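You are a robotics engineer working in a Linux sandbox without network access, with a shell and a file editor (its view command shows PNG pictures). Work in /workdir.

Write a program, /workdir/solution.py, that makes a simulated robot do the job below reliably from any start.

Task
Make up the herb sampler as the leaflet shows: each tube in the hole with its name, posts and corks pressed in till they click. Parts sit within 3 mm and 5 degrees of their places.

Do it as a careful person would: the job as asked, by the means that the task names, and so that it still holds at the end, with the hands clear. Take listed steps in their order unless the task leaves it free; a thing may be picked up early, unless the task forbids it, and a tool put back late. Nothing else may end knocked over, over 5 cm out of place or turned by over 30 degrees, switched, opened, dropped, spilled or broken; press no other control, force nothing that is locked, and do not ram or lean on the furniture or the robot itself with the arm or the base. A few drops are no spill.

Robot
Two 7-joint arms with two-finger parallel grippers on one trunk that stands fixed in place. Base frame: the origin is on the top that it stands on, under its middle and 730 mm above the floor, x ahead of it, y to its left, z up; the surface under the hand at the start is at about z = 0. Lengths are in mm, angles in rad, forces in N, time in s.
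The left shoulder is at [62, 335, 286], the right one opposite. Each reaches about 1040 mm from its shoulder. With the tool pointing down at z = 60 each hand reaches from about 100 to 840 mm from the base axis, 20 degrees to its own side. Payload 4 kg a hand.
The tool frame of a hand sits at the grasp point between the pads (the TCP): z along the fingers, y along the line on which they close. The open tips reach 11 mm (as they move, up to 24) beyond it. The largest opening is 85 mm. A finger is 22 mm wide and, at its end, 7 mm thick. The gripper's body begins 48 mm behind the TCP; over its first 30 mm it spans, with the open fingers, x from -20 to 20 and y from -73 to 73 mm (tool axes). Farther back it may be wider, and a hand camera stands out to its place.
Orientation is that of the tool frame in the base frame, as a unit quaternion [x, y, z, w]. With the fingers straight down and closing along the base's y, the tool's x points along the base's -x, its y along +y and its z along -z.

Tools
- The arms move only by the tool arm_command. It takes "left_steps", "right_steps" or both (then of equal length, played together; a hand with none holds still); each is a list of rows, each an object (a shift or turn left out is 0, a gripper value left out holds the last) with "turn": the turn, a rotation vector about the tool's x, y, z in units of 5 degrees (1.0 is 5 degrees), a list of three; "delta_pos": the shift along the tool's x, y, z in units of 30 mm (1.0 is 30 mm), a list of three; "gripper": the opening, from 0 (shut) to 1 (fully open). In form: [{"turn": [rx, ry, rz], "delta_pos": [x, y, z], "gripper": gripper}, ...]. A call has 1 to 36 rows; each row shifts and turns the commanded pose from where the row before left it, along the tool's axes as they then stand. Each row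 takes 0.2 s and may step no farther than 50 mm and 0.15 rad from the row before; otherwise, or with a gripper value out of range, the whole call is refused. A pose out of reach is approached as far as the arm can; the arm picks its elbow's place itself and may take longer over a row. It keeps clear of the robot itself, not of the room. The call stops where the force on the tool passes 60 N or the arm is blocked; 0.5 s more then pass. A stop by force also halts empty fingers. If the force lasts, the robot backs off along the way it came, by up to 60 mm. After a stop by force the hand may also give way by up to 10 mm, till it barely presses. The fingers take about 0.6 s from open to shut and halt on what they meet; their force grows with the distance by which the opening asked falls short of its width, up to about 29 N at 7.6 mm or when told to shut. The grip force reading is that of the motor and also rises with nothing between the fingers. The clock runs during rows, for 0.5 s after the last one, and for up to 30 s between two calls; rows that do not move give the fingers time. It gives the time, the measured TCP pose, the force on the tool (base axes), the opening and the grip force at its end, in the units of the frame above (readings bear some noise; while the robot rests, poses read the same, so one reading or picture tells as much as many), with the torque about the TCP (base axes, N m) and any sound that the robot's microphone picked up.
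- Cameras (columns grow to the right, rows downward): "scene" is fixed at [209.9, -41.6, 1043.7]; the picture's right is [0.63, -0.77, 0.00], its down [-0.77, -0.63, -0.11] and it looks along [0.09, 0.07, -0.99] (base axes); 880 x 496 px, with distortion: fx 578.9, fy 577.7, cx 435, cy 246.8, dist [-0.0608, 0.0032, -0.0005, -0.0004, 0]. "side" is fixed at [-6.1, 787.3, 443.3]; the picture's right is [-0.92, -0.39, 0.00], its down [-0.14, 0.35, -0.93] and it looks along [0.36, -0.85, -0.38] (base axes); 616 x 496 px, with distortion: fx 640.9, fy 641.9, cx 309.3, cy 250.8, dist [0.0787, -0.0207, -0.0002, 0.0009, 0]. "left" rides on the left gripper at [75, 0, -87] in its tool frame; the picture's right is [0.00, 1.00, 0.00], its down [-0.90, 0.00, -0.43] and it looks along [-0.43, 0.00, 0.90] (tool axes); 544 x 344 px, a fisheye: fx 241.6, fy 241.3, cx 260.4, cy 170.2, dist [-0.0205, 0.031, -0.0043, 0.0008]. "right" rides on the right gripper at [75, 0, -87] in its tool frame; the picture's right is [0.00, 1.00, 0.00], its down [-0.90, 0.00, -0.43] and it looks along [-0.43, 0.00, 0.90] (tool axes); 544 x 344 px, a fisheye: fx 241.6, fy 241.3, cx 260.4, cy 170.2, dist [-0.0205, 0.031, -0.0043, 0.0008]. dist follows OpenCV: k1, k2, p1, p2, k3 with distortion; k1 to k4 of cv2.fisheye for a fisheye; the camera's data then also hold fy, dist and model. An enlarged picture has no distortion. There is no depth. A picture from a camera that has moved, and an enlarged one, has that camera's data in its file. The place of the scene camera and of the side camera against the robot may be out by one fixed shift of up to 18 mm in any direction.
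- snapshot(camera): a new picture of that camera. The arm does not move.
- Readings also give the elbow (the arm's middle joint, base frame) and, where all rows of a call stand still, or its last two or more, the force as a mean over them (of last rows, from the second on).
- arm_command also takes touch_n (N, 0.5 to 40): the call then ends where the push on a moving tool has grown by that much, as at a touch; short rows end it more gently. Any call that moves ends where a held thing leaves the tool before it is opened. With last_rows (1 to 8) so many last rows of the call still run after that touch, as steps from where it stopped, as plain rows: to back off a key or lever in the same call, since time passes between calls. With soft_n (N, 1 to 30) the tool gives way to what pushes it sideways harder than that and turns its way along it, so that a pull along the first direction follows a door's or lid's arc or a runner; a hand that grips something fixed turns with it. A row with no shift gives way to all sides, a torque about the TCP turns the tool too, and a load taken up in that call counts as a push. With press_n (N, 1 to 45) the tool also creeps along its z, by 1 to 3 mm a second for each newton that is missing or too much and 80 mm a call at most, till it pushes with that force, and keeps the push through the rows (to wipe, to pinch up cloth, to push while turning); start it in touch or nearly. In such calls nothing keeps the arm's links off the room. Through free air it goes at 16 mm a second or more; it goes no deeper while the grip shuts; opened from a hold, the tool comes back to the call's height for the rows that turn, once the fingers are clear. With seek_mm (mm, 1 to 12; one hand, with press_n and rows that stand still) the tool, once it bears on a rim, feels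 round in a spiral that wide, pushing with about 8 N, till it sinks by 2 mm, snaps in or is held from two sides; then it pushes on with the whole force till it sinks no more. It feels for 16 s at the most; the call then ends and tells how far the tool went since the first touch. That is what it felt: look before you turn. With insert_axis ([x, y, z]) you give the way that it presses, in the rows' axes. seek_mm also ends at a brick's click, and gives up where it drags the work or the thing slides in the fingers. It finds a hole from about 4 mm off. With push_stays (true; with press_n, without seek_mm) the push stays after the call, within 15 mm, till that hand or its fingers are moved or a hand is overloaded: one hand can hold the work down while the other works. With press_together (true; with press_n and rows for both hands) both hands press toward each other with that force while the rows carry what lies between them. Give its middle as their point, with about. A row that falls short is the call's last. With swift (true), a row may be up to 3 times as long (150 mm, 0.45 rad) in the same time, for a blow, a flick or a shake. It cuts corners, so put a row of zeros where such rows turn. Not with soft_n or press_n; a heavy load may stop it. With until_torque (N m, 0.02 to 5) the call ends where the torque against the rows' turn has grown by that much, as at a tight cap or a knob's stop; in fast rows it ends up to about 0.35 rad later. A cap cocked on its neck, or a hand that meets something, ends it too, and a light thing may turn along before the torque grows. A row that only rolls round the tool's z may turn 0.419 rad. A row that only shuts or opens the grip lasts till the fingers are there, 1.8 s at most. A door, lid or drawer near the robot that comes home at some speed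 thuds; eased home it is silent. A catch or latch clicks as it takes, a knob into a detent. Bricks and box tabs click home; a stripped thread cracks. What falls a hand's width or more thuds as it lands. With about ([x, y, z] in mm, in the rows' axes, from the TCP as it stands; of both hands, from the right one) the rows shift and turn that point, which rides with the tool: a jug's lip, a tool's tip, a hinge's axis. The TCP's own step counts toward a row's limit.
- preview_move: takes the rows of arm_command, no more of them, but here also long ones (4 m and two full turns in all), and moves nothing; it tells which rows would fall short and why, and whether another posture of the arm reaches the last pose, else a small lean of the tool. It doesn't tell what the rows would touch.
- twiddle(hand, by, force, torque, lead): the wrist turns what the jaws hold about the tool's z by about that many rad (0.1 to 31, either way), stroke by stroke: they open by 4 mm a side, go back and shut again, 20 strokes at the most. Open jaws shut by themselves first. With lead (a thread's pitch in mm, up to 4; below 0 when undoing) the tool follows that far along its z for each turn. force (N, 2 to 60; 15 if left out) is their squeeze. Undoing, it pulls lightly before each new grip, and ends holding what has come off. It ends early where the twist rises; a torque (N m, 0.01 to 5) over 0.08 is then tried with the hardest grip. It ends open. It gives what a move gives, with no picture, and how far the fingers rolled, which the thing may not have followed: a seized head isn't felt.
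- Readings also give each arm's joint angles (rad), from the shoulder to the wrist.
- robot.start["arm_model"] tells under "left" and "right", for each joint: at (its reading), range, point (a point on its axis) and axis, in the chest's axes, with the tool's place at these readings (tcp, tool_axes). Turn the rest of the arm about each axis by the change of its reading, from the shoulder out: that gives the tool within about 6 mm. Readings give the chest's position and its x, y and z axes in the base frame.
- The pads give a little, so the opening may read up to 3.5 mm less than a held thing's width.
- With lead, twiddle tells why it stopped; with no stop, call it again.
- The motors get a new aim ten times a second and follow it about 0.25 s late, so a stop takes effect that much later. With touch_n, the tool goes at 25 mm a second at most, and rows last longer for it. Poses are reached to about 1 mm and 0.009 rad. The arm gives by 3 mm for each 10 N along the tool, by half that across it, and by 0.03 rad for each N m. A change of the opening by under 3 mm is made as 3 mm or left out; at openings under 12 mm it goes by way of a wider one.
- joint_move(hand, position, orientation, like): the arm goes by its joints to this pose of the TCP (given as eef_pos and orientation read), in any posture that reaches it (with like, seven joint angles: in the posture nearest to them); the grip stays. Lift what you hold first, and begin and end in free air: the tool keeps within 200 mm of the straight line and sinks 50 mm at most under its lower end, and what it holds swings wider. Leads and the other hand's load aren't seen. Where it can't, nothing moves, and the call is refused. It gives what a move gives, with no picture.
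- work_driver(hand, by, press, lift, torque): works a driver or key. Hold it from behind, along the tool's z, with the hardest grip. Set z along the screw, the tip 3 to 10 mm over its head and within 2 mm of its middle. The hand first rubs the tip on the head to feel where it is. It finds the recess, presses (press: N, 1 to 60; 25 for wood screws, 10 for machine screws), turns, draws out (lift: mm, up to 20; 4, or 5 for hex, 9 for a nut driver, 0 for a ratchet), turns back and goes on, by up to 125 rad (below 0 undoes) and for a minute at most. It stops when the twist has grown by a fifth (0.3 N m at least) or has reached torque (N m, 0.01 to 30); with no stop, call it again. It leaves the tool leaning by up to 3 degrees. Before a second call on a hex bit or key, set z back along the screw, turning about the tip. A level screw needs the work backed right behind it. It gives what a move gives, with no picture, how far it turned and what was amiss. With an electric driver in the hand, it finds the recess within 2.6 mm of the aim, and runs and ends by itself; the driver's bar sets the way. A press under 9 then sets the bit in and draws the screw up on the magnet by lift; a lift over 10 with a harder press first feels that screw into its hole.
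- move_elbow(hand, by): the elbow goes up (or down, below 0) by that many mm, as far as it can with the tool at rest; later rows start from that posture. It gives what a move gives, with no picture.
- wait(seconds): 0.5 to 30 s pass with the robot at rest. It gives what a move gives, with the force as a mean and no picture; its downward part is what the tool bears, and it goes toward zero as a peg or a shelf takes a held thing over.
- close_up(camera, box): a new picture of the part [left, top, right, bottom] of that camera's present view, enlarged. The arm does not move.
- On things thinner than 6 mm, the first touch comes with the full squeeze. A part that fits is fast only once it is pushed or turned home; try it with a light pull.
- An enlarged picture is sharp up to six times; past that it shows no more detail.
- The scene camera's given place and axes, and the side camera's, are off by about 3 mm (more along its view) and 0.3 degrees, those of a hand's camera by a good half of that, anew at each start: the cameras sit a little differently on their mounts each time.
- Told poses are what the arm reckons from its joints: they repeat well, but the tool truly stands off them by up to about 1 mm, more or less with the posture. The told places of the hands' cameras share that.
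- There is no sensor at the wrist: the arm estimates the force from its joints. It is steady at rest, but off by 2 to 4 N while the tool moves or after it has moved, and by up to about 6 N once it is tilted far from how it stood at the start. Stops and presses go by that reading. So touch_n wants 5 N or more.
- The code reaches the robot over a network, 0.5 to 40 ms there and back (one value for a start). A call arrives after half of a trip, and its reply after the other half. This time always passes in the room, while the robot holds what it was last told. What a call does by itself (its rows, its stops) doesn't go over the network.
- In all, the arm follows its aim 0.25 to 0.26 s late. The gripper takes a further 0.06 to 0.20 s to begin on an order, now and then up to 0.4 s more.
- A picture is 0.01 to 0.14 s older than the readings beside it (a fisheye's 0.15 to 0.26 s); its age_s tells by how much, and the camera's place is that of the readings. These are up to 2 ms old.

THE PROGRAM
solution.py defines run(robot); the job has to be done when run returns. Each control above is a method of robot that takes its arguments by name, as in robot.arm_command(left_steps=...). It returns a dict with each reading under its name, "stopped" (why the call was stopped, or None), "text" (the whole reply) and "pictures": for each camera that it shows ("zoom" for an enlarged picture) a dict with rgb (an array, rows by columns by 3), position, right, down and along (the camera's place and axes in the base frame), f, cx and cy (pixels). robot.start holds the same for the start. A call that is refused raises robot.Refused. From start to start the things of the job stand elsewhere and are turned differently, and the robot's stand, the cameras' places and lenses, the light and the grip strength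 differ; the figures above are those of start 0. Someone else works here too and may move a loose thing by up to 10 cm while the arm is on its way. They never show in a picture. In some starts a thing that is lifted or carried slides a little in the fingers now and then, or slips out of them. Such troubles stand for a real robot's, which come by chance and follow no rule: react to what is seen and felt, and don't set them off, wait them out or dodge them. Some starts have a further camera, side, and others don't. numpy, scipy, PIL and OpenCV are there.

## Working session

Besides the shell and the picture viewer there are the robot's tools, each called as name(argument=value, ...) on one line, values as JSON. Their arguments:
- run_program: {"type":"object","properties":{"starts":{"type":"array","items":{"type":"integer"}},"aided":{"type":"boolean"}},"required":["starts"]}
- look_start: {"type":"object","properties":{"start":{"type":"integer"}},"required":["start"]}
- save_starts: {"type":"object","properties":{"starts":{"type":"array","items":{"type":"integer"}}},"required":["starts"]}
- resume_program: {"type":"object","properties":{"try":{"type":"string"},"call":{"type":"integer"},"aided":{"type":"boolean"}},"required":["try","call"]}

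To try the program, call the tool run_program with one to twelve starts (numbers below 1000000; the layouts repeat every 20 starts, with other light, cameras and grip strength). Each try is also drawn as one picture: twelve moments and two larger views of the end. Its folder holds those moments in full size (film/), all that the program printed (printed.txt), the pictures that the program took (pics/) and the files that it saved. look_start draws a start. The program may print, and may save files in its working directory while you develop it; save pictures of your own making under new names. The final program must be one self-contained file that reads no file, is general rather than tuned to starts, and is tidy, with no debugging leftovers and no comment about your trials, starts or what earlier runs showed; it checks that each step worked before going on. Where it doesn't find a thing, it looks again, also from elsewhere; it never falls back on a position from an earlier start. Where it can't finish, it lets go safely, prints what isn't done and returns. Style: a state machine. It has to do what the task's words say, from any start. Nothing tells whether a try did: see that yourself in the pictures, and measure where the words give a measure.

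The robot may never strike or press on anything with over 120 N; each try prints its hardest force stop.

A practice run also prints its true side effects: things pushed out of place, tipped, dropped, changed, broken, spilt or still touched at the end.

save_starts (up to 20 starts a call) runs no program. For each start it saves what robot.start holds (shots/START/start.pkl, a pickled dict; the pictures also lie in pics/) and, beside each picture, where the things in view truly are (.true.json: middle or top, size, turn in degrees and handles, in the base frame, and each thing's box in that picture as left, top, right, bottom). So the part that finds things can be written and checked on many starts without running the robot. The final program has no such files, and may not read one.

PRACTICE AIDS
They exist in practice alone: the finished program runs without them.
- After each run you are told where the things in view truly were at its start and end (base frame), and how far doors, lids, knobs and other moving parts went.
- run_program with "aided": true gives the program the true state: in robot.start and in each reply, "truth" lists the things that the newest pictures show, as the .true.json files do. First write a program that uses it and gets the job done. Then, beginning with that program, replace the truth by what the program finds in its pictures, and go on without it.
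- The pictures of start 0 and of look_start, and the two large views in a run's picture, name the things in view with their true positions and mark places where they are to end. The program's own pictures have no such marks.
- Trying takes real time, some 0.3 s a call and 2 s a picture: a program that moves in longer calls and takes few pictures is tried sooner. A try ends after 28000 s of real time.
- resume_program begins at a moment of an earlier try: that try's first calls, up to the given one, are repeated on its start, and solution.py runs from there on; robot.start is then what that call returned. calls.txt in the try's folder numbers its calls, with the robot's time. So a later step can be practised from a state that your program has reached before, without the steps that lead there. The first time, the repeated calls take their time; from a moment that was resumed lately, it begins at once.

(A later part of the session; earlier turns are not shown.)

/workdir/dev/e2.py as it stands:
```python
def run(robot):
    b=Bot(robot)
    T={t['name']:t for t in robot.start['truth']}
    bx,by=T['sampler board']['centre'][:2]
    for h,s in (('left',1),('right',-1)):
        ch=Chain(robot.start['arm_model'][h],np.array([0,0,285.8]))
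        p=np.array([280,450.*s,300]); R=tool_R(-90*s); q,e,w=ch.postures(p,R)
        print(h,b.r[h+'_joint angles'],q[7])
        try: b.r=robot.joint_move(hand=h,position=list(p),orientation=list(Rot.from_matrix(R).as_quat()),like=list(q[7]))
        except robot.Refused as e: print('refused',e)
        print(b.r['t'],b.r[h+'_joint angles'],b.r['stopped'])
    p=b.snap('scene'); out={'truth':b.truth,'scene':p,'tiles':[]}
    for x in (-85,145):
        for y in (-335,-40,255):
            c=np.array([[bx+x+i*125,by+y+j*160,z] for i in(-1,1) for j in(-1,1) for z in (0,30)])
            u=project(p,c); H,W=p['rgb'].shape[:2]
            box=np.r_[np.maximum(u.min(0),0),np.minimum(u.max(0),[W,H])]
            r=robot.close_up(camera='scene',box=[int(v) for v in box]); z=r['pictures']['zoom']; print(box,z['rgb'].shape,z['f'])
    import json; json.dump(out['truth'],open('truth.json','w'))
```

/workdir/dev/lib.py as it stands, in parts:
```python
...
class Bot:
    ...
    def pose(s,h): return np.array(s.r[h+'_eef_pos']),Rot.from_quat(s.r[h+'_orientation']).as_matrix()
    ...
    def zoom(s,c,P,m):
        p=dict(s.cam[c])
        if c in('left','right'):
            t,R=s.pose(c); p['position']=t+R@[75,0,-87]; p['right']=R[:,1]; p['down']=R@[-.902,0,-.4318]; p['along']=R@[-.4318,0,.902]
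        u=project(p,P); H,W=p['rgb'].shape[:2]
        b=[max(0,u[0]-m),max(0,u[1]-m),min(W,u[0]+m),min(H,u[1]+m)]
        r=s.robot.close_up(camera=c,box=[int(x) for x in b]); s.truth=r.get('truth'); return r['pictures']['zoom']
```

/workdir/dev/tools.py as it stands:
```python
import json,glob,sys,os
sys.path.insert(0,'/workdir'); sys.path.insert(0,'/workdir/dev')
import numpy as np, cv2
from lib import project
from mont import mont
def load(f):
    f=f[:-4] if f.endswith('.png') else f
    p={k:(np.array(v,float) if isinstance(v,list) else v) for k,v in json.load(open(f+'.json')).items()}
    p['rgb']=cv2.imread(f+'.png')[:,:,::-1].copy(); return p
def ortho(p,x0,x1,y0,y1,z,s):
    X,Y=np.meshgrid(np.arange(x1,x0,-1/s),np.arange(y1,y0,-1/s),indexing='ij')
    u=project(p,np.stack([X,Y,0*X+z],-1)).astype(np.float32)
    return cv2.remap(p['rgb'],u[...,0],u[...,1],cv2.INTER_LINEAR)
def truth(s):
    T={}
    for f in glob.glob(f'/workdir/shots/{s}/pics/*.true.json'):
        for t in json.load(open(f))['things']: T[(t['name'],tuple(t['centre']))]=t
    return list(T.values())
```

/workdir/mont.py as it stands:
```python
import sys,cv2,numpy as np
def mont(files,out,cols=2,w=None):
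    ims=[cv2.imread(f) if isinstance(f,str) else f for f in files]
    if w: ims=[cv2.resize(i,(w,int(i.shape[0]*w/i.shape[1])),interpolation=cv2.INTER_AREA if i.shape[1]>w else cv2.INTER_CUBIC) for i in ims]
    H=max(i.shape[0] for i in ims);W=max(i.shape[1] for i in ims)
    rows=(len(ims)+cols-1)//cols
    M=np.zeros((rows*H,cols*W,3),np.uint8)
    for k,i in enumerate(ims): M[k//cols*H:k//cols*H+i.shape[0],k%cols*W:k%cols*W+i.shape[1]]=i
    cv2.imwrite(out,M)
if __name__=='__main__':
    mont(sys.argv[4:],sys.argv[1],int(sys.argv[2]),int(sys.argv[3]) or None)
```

View /workdir/pics/a.png

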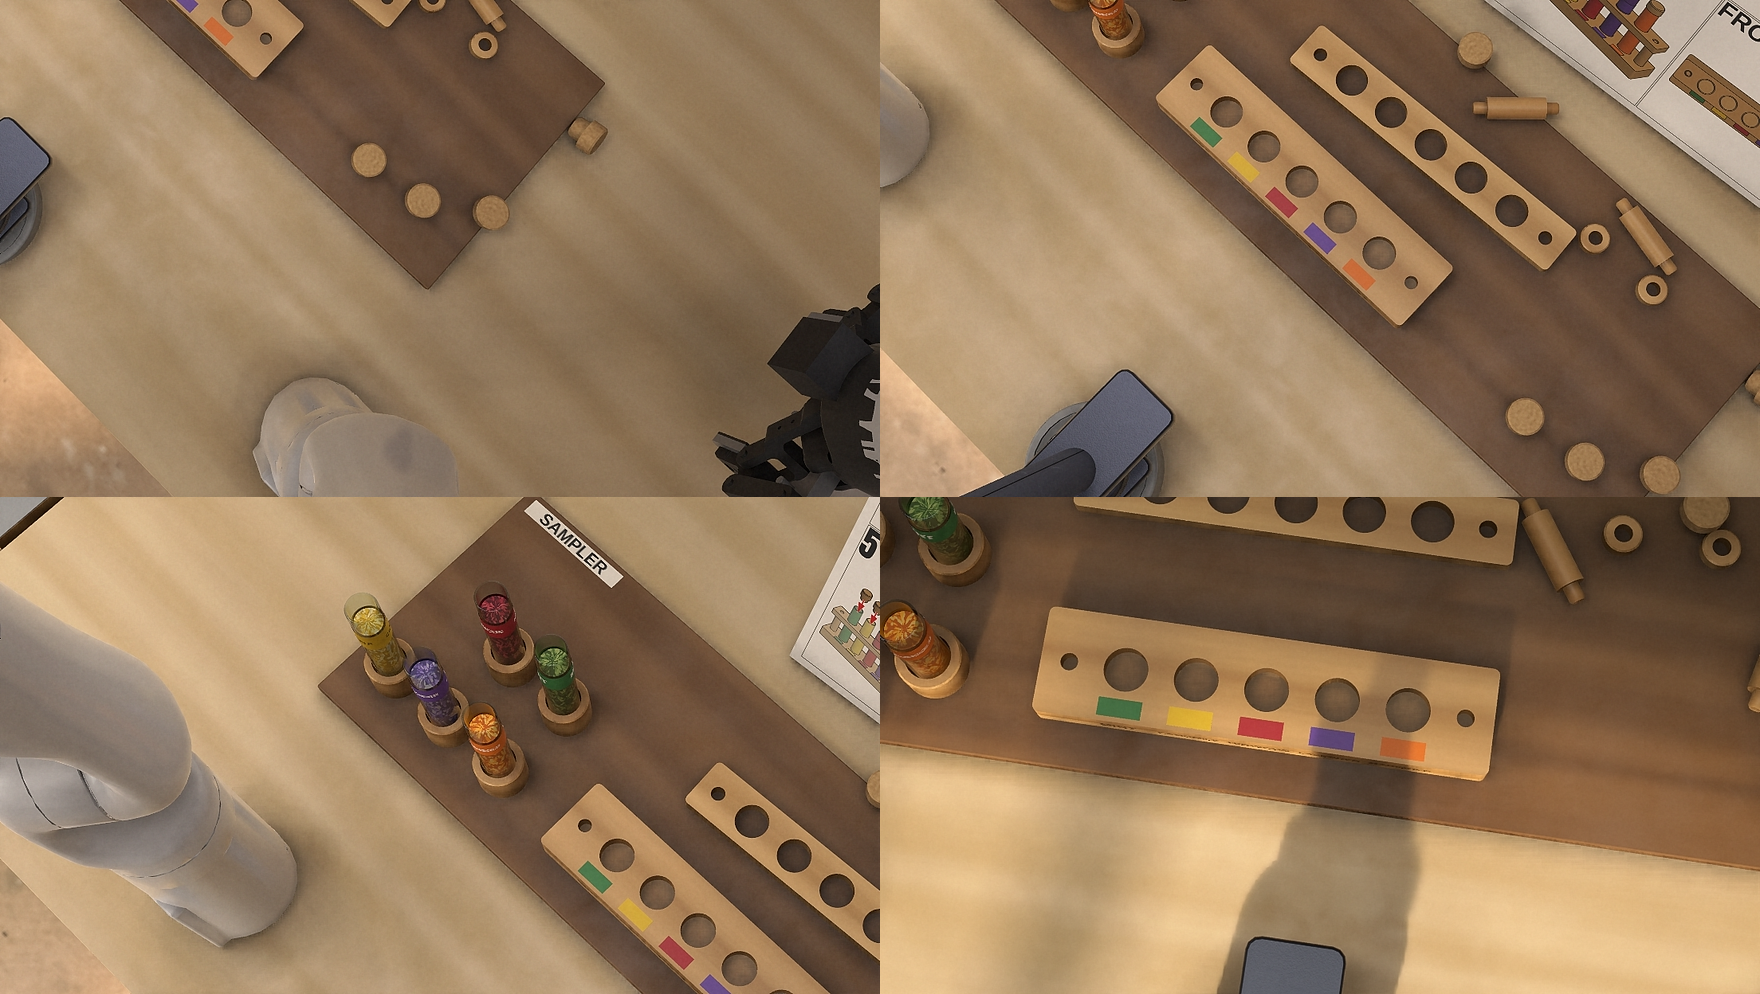

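```bash
mkdir -p /workdir/src; cd /workdir/src; cat > a_geometry.py <<'E'
"""Make up the herb sampler in the leaflet's order: posts, rail, tubes, corks.

The parts are found and measured by matching their outlines in enlarged pictures. A planner
picks the hand, the grasp and the way, and puts a part down to take it anew where one grasp
can't bring it into its place. The class Job at the end is the state machine.
Lengths are in mm; angles are in degrees unless they are joint angles or rotation vectors.
"""
import itertools
from dataclasses import dataclass

import cv2
import numpy as np
from scipy.optimize import least_squares, linear_sum_assignment
from scipy.spatial.transform import Rotation

UP = np.array([0.0, 0.0, 1.0])


class Trouble(Exception):
    """A step did not work."""


# ---------------------------------------------------------------- geometry

def norm(v):
    return np.linalg.norm(v, axis=-1)


def unit(v):
    v = np.asarray(v, float)
    return v / np.maximum(norm(v), 1e-9)[..., None]


def rotation(vector):
    return cv2.Rodrigues(np.asarray(vector, float))[0]


def rotation_vector(R):
    return Rotation.from_matrix(R).as_rotvec()


def heading(yaw):
    return np.array([np.cos(np.radians(yaw)), np.sin(np.radians(yaw)), 0.0])


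def azimuth(v):
    return np.degrees(np.arctan2(v[1], v[0]))


def wrap(angle):
    return (angle + 180) % 360 - 180


def leaning(yaw, pitch=0.0):
    """Axes whose z leans from the vertical toward the heading yaw."""
    return rotation(np.radians(yaw) * UP) @ rotation([0, np.radians(pitch), 0])


class Pose:
    """A place p with axes R."""

    def __init__(self, p=(0, 0, 0), R=np.eye(3)):
        self.p, self.R = np.array(p, float), R

    def __matmul__(self, other):
        return Pose(self.world(other.p), self.R @ other.R)

    def world(self, points):
        return np.asarray(points) @ self.R.T + self.p

    def local(self, points):
        return (points - self.p) @ self.R

    def inverse(self):
        return Pose(-self.p @ self.R, self.R.T)

    def moved(self, shift, turn=(0, 0, 0)):
        """Shifted, and turned about its own place, in the outer axes."""
        return Pose(self.p + shift, rotation(turn) @ self.R)

    def apart(self, other):
        return norm(self.p - other.p), np.degrees(norm(rotation_vector(self.R.T @ other.R)))

    @property
    def axis(self):
        return self.R[:, 2]


# ---------------------------------------------------------------- shapes

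def circle(centre, radius, step):
    """Points and tangents of a level circle."""
    angle = np.linspace(0, 2 * np.pi, 2 * max(5, round(np.pi * radius / step)), endpoint=False)
    out = np.c_[np.cos(angle), np.sin(angle), 0 * angle]
    return np.asarray(centre) + radius * out, np.c_[-out[:, 1], out[:, 0], out[:, 2]]


def line(a, b, step):
    a, b = np.asarray(a, float), np.asarray(b, float)
    count = max(1, round(norm(b - a) / step))
    return a + np.outer((np.arange(count) + 0.5) / count, b - a), np.tile(unit(b - a), (count, 1))


def edge_rows(points, tangents, weight):
    """Outline samples as rows of place, tangent and weight."""
    return np.c_[points, tangents, np.broadcast_to(weight, len(points))]


class Turned:
    """A solid of revolution: its profile of (radius, height) from bottom to top, and circles
    (radius, height) that show on its top."""

    def __init__(self, name, profile, marks=()):
        self.name, self.profile, self.marks = name, np.array(profile, float), marks
        self.radius, self.top = self.profile.max(0)
        self.size = np.hypot(self.radius, self.top)
        self.sides = np.diff(self.profile, axis=0)
        self.normals = unit(self.sides[:, ::-1] * [1, -1])
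        heights = np.linspace(-1, 1, 2 + int(self.top / 4)) * (self.top - 5)
        self.balls = np.c_[np.outer(heights, UP), self.radius_at(heights)]

    def radius_at(self, z):
        return np.interp(z, self.profile[:, 1], self.profile[:, 0], left=-1, right=-1)

    def distance(self, points):
        r, z = np.hypot(points[..., 0], points[..., 1]), points[..., 2]
        offset = np.stack([r, z], -1)[..., None, :] - self.profile[:-1]
        share = np.clip((offset * self.sides).sum(-1) / (self.sides ** 2).sum(-1), 0, 1)
        gap = norm(offset - share[..., None] * self.sides).min(-1)
        return np.where(r < self.radius_at(z), -gap, gap)

    def flanks(self, eye, low, high, step):
        """The two lines along which the eye grazes the side between two profile points."""
        nr, nz = unit([high[1] - low[1], low[0] - high[0]])
        cosine = (nr * low[0] + nz * (low[1] - eye[2])) / (nr * norm(eye[:2]) + 1e-9)
        for sign in (-1, 1) if abs(cosine) < 1 else ():
            out = heading(azimuth(eye) + sign * np.degrees(np.arccos(cosine)))
            yield line(low[0] * out + low[1] * UP, high[0] * out + high[1] * UP, step)

    def outline(self, eye, step):
        rows = [edge_rows(*circle(z * UP, r, step), 0.7) for r, z in self.marks]
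        for k, (r, z) in enumerate(self.profile[1:-1]):
            points, tangents = circle(z * UP, r, step)
            sight = unit(eye - points)
            sight = np.c_[(sight[:, :2] * points[:, :2]).sum(1) / r, sight[:, 2]]
            below, above = (sight @ self.normals[k:k + 2].T > 0).T
            crease = 0.5 * (1 - self.normals[k] @ self.normals[k + 1])
            rows.append(edge_rows(points, tangents, (below ^ above) + crease * (below & above)))
        for low, high in zip(self.profile, self.profile[1:]):
            if high[1] - low[1] > 2:
                rows += [edge_rows(*flank, 1) for flank in self.flanks(eye, low, high, step)]
        rows = np.vstack(rows)
        rows = rows[rows[:, 6] > 0]
        rays = rows[:, :3] + np.geomspace(0.7, 2 * self.size, 14)[:, None, None] * unit(
            eye - rows[:, :3])
        inside = np.hypot(rays[..., 0], rays[..., 1]) < self.radius_at(rays[..., 2]) - 0.1
        return rows[~inside.any(0)]


class Tube(Turned):
    """A glass tube; what shows best is its coloured band and the herbs in it."""
    BAND, HERBS, HERB_RADIUS = (11.0, 27.0), 39.5, 10.8

    def __init__(self):
        super().__init__('tube', [(0, -57.5), (12.5, -57.5), (12.5, 57.5), (0, 57.5)])

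    def outline(self, eye, step):
        r, rows = self.radius, []
        for radius, z, weight, all_round in (
                (r, self.BAND[0], 1, False), (r, self.BAND[1], 1, False),
                (self.HERB_RADIUS, self.HERBS, 1, eye[2] > self.HERBS),
                (r, self.top, 0.4, True), (r, -self.top, 0.3, False)):
            points, tangents = circle(z * UP, radius, step)
            front = ((eye - points)[:, :2] * points[:, :2]).sum(1) > 0
            rows.append(edge_rows(points, tangents, weight)[front | all_round])
        levels = (-self.top, *self.BAND, self.top)
        for low, high, weight in zip(levels, levels[1:], (0.4, 1, 0.4)):
            rows += [edge_rows(*f, weight) for f in self.flanks(eye, (r, low), (r, high), step)]
        return np.vstack(rows)

    def colour_spots(self, eye):
        """Places on the band that face the eye."""
        return np.array([self.radius * heading(azimuth(eye) + turn) + z * UP
                         for turn in range(-50, 51, 10)
                         for z in np.linspace(self.BAND[0] + 3, self.BAND[1] - 3, 5)])


class Plate:
    """A flat box with round holes (x, radius) along its length."""

    def __init__(self, name, size, holes=(), corner=0.0):
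        self.name, self.half, self.holes, self.corner = name, np.array(size) / 2, holes, corner
        self.radius, self.top, self.size = self.half[1], self.half[2], norm(self.half)
        ball = max(self.top, self.radius / 5)
        spread = [np.linspace(ball - h, h - ball, 1 + int(h / ball)) for h in self.half[:2]]
        self.balls = np.array([(x, y, 0, ball) for x, y in itertools.product(*spread)])

    def distance(self, points):
        out = np.abs(points) - self.half
        return norm(np.maximum(out, 0)) + np.minimum(out.max(-1), 0)

    def outline(self, eye, step):
        top = np.copysign(self.top, eye[2]) * UP
        rows = [edge_rows(*circle(top + [x, 0, 0], r, min(step, r / 2)), 1) for x, r in self.holes]
        for k, sign in itertools.product((0, 1), (-1, 1)):
            middle = sign * self.half[k] * np.eye(3)[k]
            reach = (self.half[1 - k] - self.corner) * np.eye(3)[1 - k]
            points, tangents = line(middle - reach, middle + reach, 1.5 * step)
            shows = sign * eye[k] - self.half[k] > 0.1 * abs(eye[2])
            rows.append(edge_rows(points + top, tangents, 0.5 if shows else 1))
            if shows:
                rows.append(edge_rows(points - top, tangents, 0.5))
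        return np.vstack(rows)


TUBE_HOLES = (-84.0, -42.0, 0.0, 42.0, 84.0)
POST_HOLES = (-118.0, 118.0)
BOARD = Plate('board', (720, 240, 10))
BASE = Plate('base', (270, 64, 22),
             [(x, 13.3) for x in TUBE_HOLES] + [(x, 5.4) for x in POST_HOLES], 4)
RAIL = Plate('rail', (270, 42, 12),
             [(x, 13.3) for x in TUBE_HOLES] + [(x, 5.7) for x in POST_HOLES], 4)
LEAFLET = Plate('leaflet', (420, 310, 2))
POST = Turned('post', [(0, -35), (3.8, -35), (5, -33.8), (5, -24), (9, -24), (9, 24), (5, 24),
                       (5, 33.8), (3.8, 35), (0, 35)])
CORK = Turned('cork', [(0, -12.5), (10.5, -12.5), (10.5, -1.5), (14, -1.5), (14, 11),
                       (12.5, 12.5), (0, 12.5)])
TUBE = Tube()
CUP = Turned('cup', [(0, -14), (19.5, -14), (19.5, 14), (0, 14)], [(13.5, 14)])
RING = Turned('ring', [(0, -5), (11.5, -5), (11.5, 5), (0, 5)], [(5.75, 5)])


@dataclass(eq=False)
class Thing:
    shape: object
    pose: Pose
    score: float = 0.0          # how well its outline matched when last seen
    herb: int = None            # of a tube: the number of its hole
    top_known: bool = True      # of a post: whether its axis is known to point to its top

    def at(self, pose):
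        return Thing(self.shape, pose, self.score, self.herb, self.top_known)

    def distance(self, points):
        return self.shape.distance(self.pose.local(points))

    def balls(self):
        return np.c_[self.pose.world(self.shape.balls[:, :3]), self.shape.balls[:, 3]]

    def outline(self, eye, step):
        rows = self.shape.outline(self.pose.local(eye), step)
        return self.pose.world(rows[:, :3]), rows[:, 3:6] @ self.pose.R.T, rows[:, 6]
E
cat > b_vision.py <<'E'


# ---------------------------------------------------------------- seeing

COLOUR_AXES = np.array([[0.3, 0.5, 0.2], [0.8, -0.8, 0.0], [0.3, 0.3, -0.6]], np.float32)
EDGE_CONTRAST = 0.05
NO_BALLS = np.zeros((0, 4))


def sample(image, pixels):
    pixels = pixels.astype(np.float32)
    return cv2.remap(image, pixels[..., 0], pixels[..., 1], cv2.INTER_LINEAR)


def edge_tensor(rgb, blur):
    """The products xx, xy, yy of the colour gradient, scaled to relative contrast."""
    image = cv2.GaussianBlur(rgb.astype(np.float32) @ COLOUR_AXES.T, (0, 0), blur)
    scale = 2.5 * blur / 8 / (cv2.GaussianBlur(image[..., 0], (0, 0), 6) + 25)[..., None]
    gx, gy = (cv2.Sobel(image, cv2.CV_32F, *order) * scale for order in ((1, 0), (0, 1)))
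    return np.dstack([(gx * gx).sum(2), (gx * gy).sum(2), (gy * gy).sum(2)])


def edge_across(tensor, nx, ny):
    """The contrast across a direction, and from 0 to 1 how surely an edge runs square to it."""
    xx, xy, yy = tensor[..., 0], tensor[..., 1], tensor[..., 2]
    across = np.maximum(nx * nx * xx + 2 * nx * ny * xy + ny * ny * yy, 0)
    share = across / (xx + yy + 1e-9)
    return np.sqrt(across), across / (across + EDGE_CONTRAST ** 2) * share * share * share


class View:
    """A picture and its camera. fix corrects the camera's told pose; blockers are balls
    (x, y, z, radius) that hide what lies behind them."""

    def __init__(self, picture, fix=Pose(), blockers=NO_BALLS):
        self.picture, self.rgb, self.blockers = picture, picture['rgb'], blockers
        axes = np.array([picture[name] for name in ('right', 'down', 'along')], float).T
        self.pose = fix @ Pose(picture['position'], axes)
        self.size = np.array(self.rgb.shape[1::-1])
        self.tensor = None

    def project(self, points):
        data = self.picture
        x, y, z = np.moveaxis(self.pose.local(points), -1, 0)
        if data.get('model') == 'fisheye':
            off_axis = np.hypot(x, y) + 1e-9
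            angle = np.arctan2(off_axis, z)
            gain = angle * np.polyval(np.r_[data['dist'][::-1], 1], angle ** 2) / off_axis
        else:
            gain = 1 / np.maximum(z, 1)
            if data.get('dist') is not None:
                gain = gain * np.polyval([*data['dist'][1::-1], 1], (x * x + y * y) * gain ** 2)
        return np.stack([x * gain * data['f'] + data['cx'],
                         y * gain * data.get('fy', data['f']) + data['cy']], -1)

    def pixel(self, point):
        """How many mm a pixel spans at a point."""
        return norm(point - self.pose.p) / self.picture['f']

    def covers(self, points, border=3):
        pixels = self.project(points)
        return ((pixels > border) & (pixels < self.size - 1 - border)).all(-1)

    def shows(self, points, blockers=NO_BALLS):
        balls = np.vstack([self.blockers, blockers])
        rays, centres = points - self.pose.p, balls[:, :3] - self.pose.p
        along = unit(rays) @ centres.T
        depth = balls[:, 3] ** 2 - (centres ** 2).sum(1) + along ** 2
        hidden = (depth > 0) & (along > 0) & (along < norm(rays)[:, None])
        return self.covers(points) & ~hidden.any(1)

    def colour(self, points):
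        return np.median(sample(self.rgb, self.project(points)[None])[0], axis=0)

    def edges_near(self, points, tangents, reach):
        """For each outline point its normal in the picture, and the offsets (in pixels) and
        strengths of the edges that cross that normal."""
        if self.tensor is None:
            self.tensor = edge_tensor(self.rgb, 1.1)
        pixels = self.project(points)
        normals = unit(self.project(points + 0.1 * tangents) - pixels)[:, ::-1] * [1, -1]
        offsets = np.arange(-np.ceil(reach) - 2, np.ceil(reach) + 3)
        strip = sample(self.tensor, pixels[:, None] + offsets[:, None] * normals[:, None])
        contrast, sure = edge_across(strip, normals[:, :1], normals[:, 1:])
        before, here, after = contrast[:, :-2], contrast[:, 1:-1], contrast[:, 2:]
        peak = (here > before) & (here >= after)
        shift = 0.5 * (after - before) / np.maximum(2 * here - before - after, 1e-9)
        return normals, offsets[1:-1] + peak * shift, peak * sure[:, 1:-1]


def search(view, templates, low, high, cell, least, count):
    """Slide things that stand at x = y = 0 over an area of the table and return the best hits."""
    eye, level = view.pose.p, np.mean([t.pose.p[2] for t in templates])
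    outlines = [t.outline(eye - [*(low + high) / 2, 0], 4 * cell)[0] for t in templates]
    relief = max(np.abs(points[:, 2] - level).max() for points in outlines)
    slant = 1.2 * norm(np.maximum(abs(low - eye[:2]), abs(high - eye[:2]))) / (eye[2] - level)
    rim = int((max(norm(o[:, :2]).max() for o in outlines) + 2 * relief * slant) / cell) + 4
    cells = np.ceil((high - low) / cell).astype(int)
    maps = edge_maps(view, low - rim * cell, cells + 2 * rim, cell, level)
    window = max(20, int(2 * (eye[2] - level) / relief))
    best, which = np.zeros(cells, np.float32), np.zeros(cells, int)
    for xs, ys in itertools.product(*(np.array_split(np.arange(n), -(-n // window))
                                      for n in cells)):
        anchor = np.r_[low + cell * np.array([xs.mean(), ys.mean()]), 0]
        area = np.s_[xs[0]:xs[-1] + 1, ys[0]:ys[-1] + 1]
        for number, template in enumerate(templates):
            spots, bins, weights = flat_outline(template, eye - anchor, level, 3 * cell)
            corners = np.clip(np.round(spots / cell).astype(int), -rim, rim) + rim + [xs[0], ys[0]]
            total = np.zeros((len(xs), len(ys)), np.float32)
            for (i, j), k, weight in zip(corners, bins, weights / weights.sum()):
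                cv2.scaleAdd(maps[k, i:i + len(xs), j:j + len(ys)], weight, total, total)
            which[area][total > best[area]] = number
            best[area] = np.maximum(best[area], total)
    peaks = np.argwhere((best >= cv2.dilate(best, np.ones((9, 9)))) & (best > least))
    hits = []
    for i, j in sorted(peaks, key=lambda peak: -best[tuple(peak)])[:count]:
        template = templates[which[i, j]]
        hits.append(template.at(template.pose.moved(np.r_[low + cell * np.array([i, j]), 0])))
        hits[-1].score = best[i, j]
    return hits


def edge_maps(view, low, cells, cell, level):
    """The picture laid onto a level plane: how sure an edge is in each of eight directions."""
    fine = int(np.clip(round(cell / view.pixel(np.r_[low + cells * cell / 2, level])), 2, 4))
    xs, ys = (start + cell * ((np.arange(n * fine) + 0.5) / fine - 0.5)
              for start, n in zip(low, cells))
    plane = np.stack(np.meshgrid(xs, ys, [level], indexing='ij'), -1)[:, :, 0]
    tensor = edge_tensor(sample(view.rgb, view.project(plane)), 1.0)
    tensor *= cv2.erode(view.covers(plane).astype(np.uint8), np.ones((7, 7)))[..., None]
    maps = []
    for angle in np.arange(8, dtype=np.float32) * np.float32(np.pi / 8):
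        sure = cv2.dilate(edge_across(tensor, np.cos(angle), -np.sin(angle))[1], np.ones((3, 3)))
        maps.append(cv2.GaussianBlur(cv2.resize(sure, None, fx=1 / fine, fy=1 / fine,
                                                interpolation=cv2.INTER_AREA), (0, 0), 0.6))
    return np.array(maps)


def flat_outline(thing, eye, level, step):
    """A thing's outline as the eye throws it onto a level plane, with each piece's direction."""
    points, tangents, weights = thing.outline(eye, step)
    spots, ahead = ((eye + (p - eye) * (eye[2] - level) / (eye[2] - p[:, 2:]))[:, :2]
                    for p in (points, points + 0.1 * tangents))
    bins = np.round(np.arctan2(*(ahead - spots).T[::-1]) / (np.pi / 8)).astype(int) % 8
    return spots, bins, weights


def freedoms(shifts=(), turns=()):
    """The ways in which a thing may be off, as rows of shift and turn of the likely size."""
    return np.array([np.r_[v, 0, 0, 0] for v in shifts] +
                    [np.r_[0, 0, 0, np.radians(v)] for v in turns])


def fit(views, thing, ways, reach, blockers=NO_BALLS):
    """Move a thing along the given ways, by about reach at most, till its outline lies on the
    pictures' edges. Returns it with the share of its outline that matched as its score."""
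    finest = max(0.12, 0.8 * min(view.pixel(thing.pose.p) for view in views))
    step = np.clip(thing.shape.size / 40, 0.8, 3.0)
    amounts, fitted = np.zeros(len(ways)), thing
    widths = np.geomspace(max(reach / 5, 2 * finest), finest, 4)
    for width in widths:
        wide = width == widths[0]
        parts = [edge_evidence(view, fitted, ways, step, 1.3 * reach if wide else 4 * width, width,
                               blockers) for view in views]
        parts = [part for part in parts if part]
        if not parts:
            return Thing(thing.shape, thing.pose, 0.0, thing.herb, thing.top_known)
        change = best_guess(parts, len(ways)) if wide else np.zeros(len(ways))
        for _ in range(5):
            matrix, pull = np.eye(len(ways)), -amounts
            for slopes, offsets, strengths, weights in parts:
                near = strengths * np.exp(-0.5 * (offsets - (slopes @ change)[:, None]) ** 2)
                share = near * (0.3 * weights / (near.sum(1) + 0.1))[:, None]
                matrix = matrix + slopes.T @ (slopes * share.sum(1)[:, None])
                pull = pull + slopes.T @ (share * offsets).sum(1)
            change = np.linalg.solve(matrix, pull)
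        amounts = amounts + change
        fitted = thing.at(thing.pose.moved(*np.split(amounts @ ways, 2)))
    matched = sum(weights @ (strengths * np.exp(-(offsets - (slopes @ change)[:, None]) ** 2 / 8))
                  .max(1) for slopes, offsets, strengths, weights in parts)
    fitted.score = matched / (sum(part[3].sum() for part in parts) + 8)
    return fitted


def edge_evidence(view, thing, ways, step, reach, width, blockers):
    """How each outline point moves with each way, and the edges near it, in units of width."""
    points, tangents, weights = thing.outline(view.pose.p, step)
    seen = view.shows(points, blockers)
    if seen.sum() < 12:
        return None
    points, pixel = points[seen], view.pixel(thing.pose.p)
    normals, offsets, strengths = view.edges_near(points, tangents[seen], reach / pixel)
    motions = ways[:, None, :3] + np.cross(ways[:, None, 3:], points - thing.pose.p)
    slopes = ((view.project(points + 0.01 * motions) - view.project(points)) * normals).sum(2) * 100
    scale = min(pixel / width, 1.25)
    return slopes.T * scale, offsets * scale, strengths, weights[seen]


def best_guess(parts, size):
    """Of many guesses at how far a thing is off, the one that puts most outline on edges."""
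    guesses = np.random.default_rng(0).normal(size=(1500, size)) * np.linspace(0, 1.3, 1500)[:, None]
    merit = -0.002 * (guesses ** 2).sum(1) * sum(part[3].sum() for part in parts)
    for slopes, offsets, strengths, weights in parts:
        span = int(2 * np.abs(offsets).max()) + 4
        grid = np.arange(-span, span + 1) / 2
        table = (strengths[:, None] * np.exp(-0.5 * (offsets[:, None] - grid[:, None]) ** 2)).max(2)
        index = np.clip(np.round(2 * guesses @ slopes.T).astype(int) + span, 0, 2 * span)
        merit += table[np.arange(len(table)), index] @ weights
    return guesses[np.argmax(merit)]
E
cat > /workdir/dev/dv.py <<'E'
import sys,glob,time,json,os,pickle
sys.path.insert(0,'/workdir'); sys.path.insert(0,'/workdir/dev')
from tools import load,truth,mont
for f in sorted(glob.glob('/workdir/src/[a-z]_*.py')): exec(compile(open(f).read(),f,'exec'))
np.set_printoptions(precision=2,suppress=True,linewidth=200)
def overlay(view,things,s=1,crop=None,step=1.5,blockers=NO_BALLS,col=(255,0,0),im=None):
    if im is None: im=cv2.resize(view.rgb[:,:,::-1],None,fx=s,fy=s,interpolation=cv2.INTER_CUBIC)
    for t in things:
        P,T,w=t.outline(view.pose.p,step); ok=view.shows(P,blockers)
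        for u,ww in zip((view.project(P[ok])+.5)*s-.5,w[ok]): cv2.circle(im,(int(u[0]*16),int(u[1]*16)),12,col if ww>.6 else (0,160,0),-1,cv2.LINE_AA,4)
    if crop:
        u=view.project(things[0].pose.p)*s; r=crop/view.pixel(things[0].pose.p)*s
        im=cv2.getRectSubPix(im,(int(2*r),int(2*r)),(float(u[0]),float(u[1])))
    return im
def desc(t):
    a=t.pose.axis; return '%s %s tilt %.1f az %.1f sc %.2f'%(t.shape.name,t.pose.p,np.degrees(np.arccos(np.clip(a[2],-1,1))),azimuth(a if isinstance(t.shape,Turned) else t.pose.R[:,0]),t.score)
E
cd /workdir; cat > dev/t1.py <<'E'
from dv import *
D='/workdir/runs/005_start1/pics/'
I=np.eye(3); ims=[]
v=View(load(D+'019_zoom')); t=Thing(POST,Pose([315,-296,19],leaning(26,90))); t0=time.time()
t=fit([v],t,freedoms(2*I,[3*UP]),4); print(desc(t),time.time()-t0); ims.append(overlay(v,[t],2,45))
v=View(load(D+'024_zoom')); t=fit([v],Thing(CORK,Pose([320,-210,22.5])),freedoms(2*I),4); print(desc(t)); ims.append(overlay(v,[t],2,25))
D='/workdir/runs/013_start1/pics/'
fs=sorted(glob.glob(D+'*zoom.png')); print([f[-12:] for f in fs])
v=View(load(fs[0])); t=fit([v],Thing(TUBE,Pose([330,250,67.5])),freedoms(1*I),2); print(desc(t))
c=fit([v],Thing(CORK,Pose([329,250,147.5])),freedoms(2*I),3); print(desc(c)); ims.append(overlay(v,[t,c],2))
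v=View(load('/workdir/runs/003_start1/pics/010_zoom')); t=fit([v],Thing(TUBE,Pose([260,310,67.5])),freedoms(1*I),2); print(desc(t)); 
c=fit([v],Thing(CUP,Pose([260,310,24])),freedoms(1*I),2); print(desc(c)); ims.append(overlay(v,[t,c],2,70))
mont(ims,'/workdir/pics/a.png',2,800)
E
cd dev; python3 t1.py
```

```text
post [ 312.8  -295.93   24.6 ] tilt 90.0 az 25.8 sc 0.81 0.05423998832702637
cork [ 318.19 -208.14   26.63] tilt 0.0 az 0.0 sc 0.63
['013_zoom.png', '017_zoom.png', '028_zoom.png', '039_zoom.png', '042_zoom.png', '053_zoom.png', '064_zoom.png', '068_zoom.png', '074_zoom.png', '085_zoom.png', '089_zoom.png', '099_zoom.png']
tube [331.71 250.88  66.95] tilt 0.0 az 0.0 sc 0.31
cork [330.27 252.02 152.48] tilt 0.0 az 0.0 sc 0.57
tube [258.42 309.21  68.57] tilt 0.0 az 0.0 sc 0.47
cup [258.32 309.48  27.78] tilt 0.0 az 0.0 sc 0.67
```

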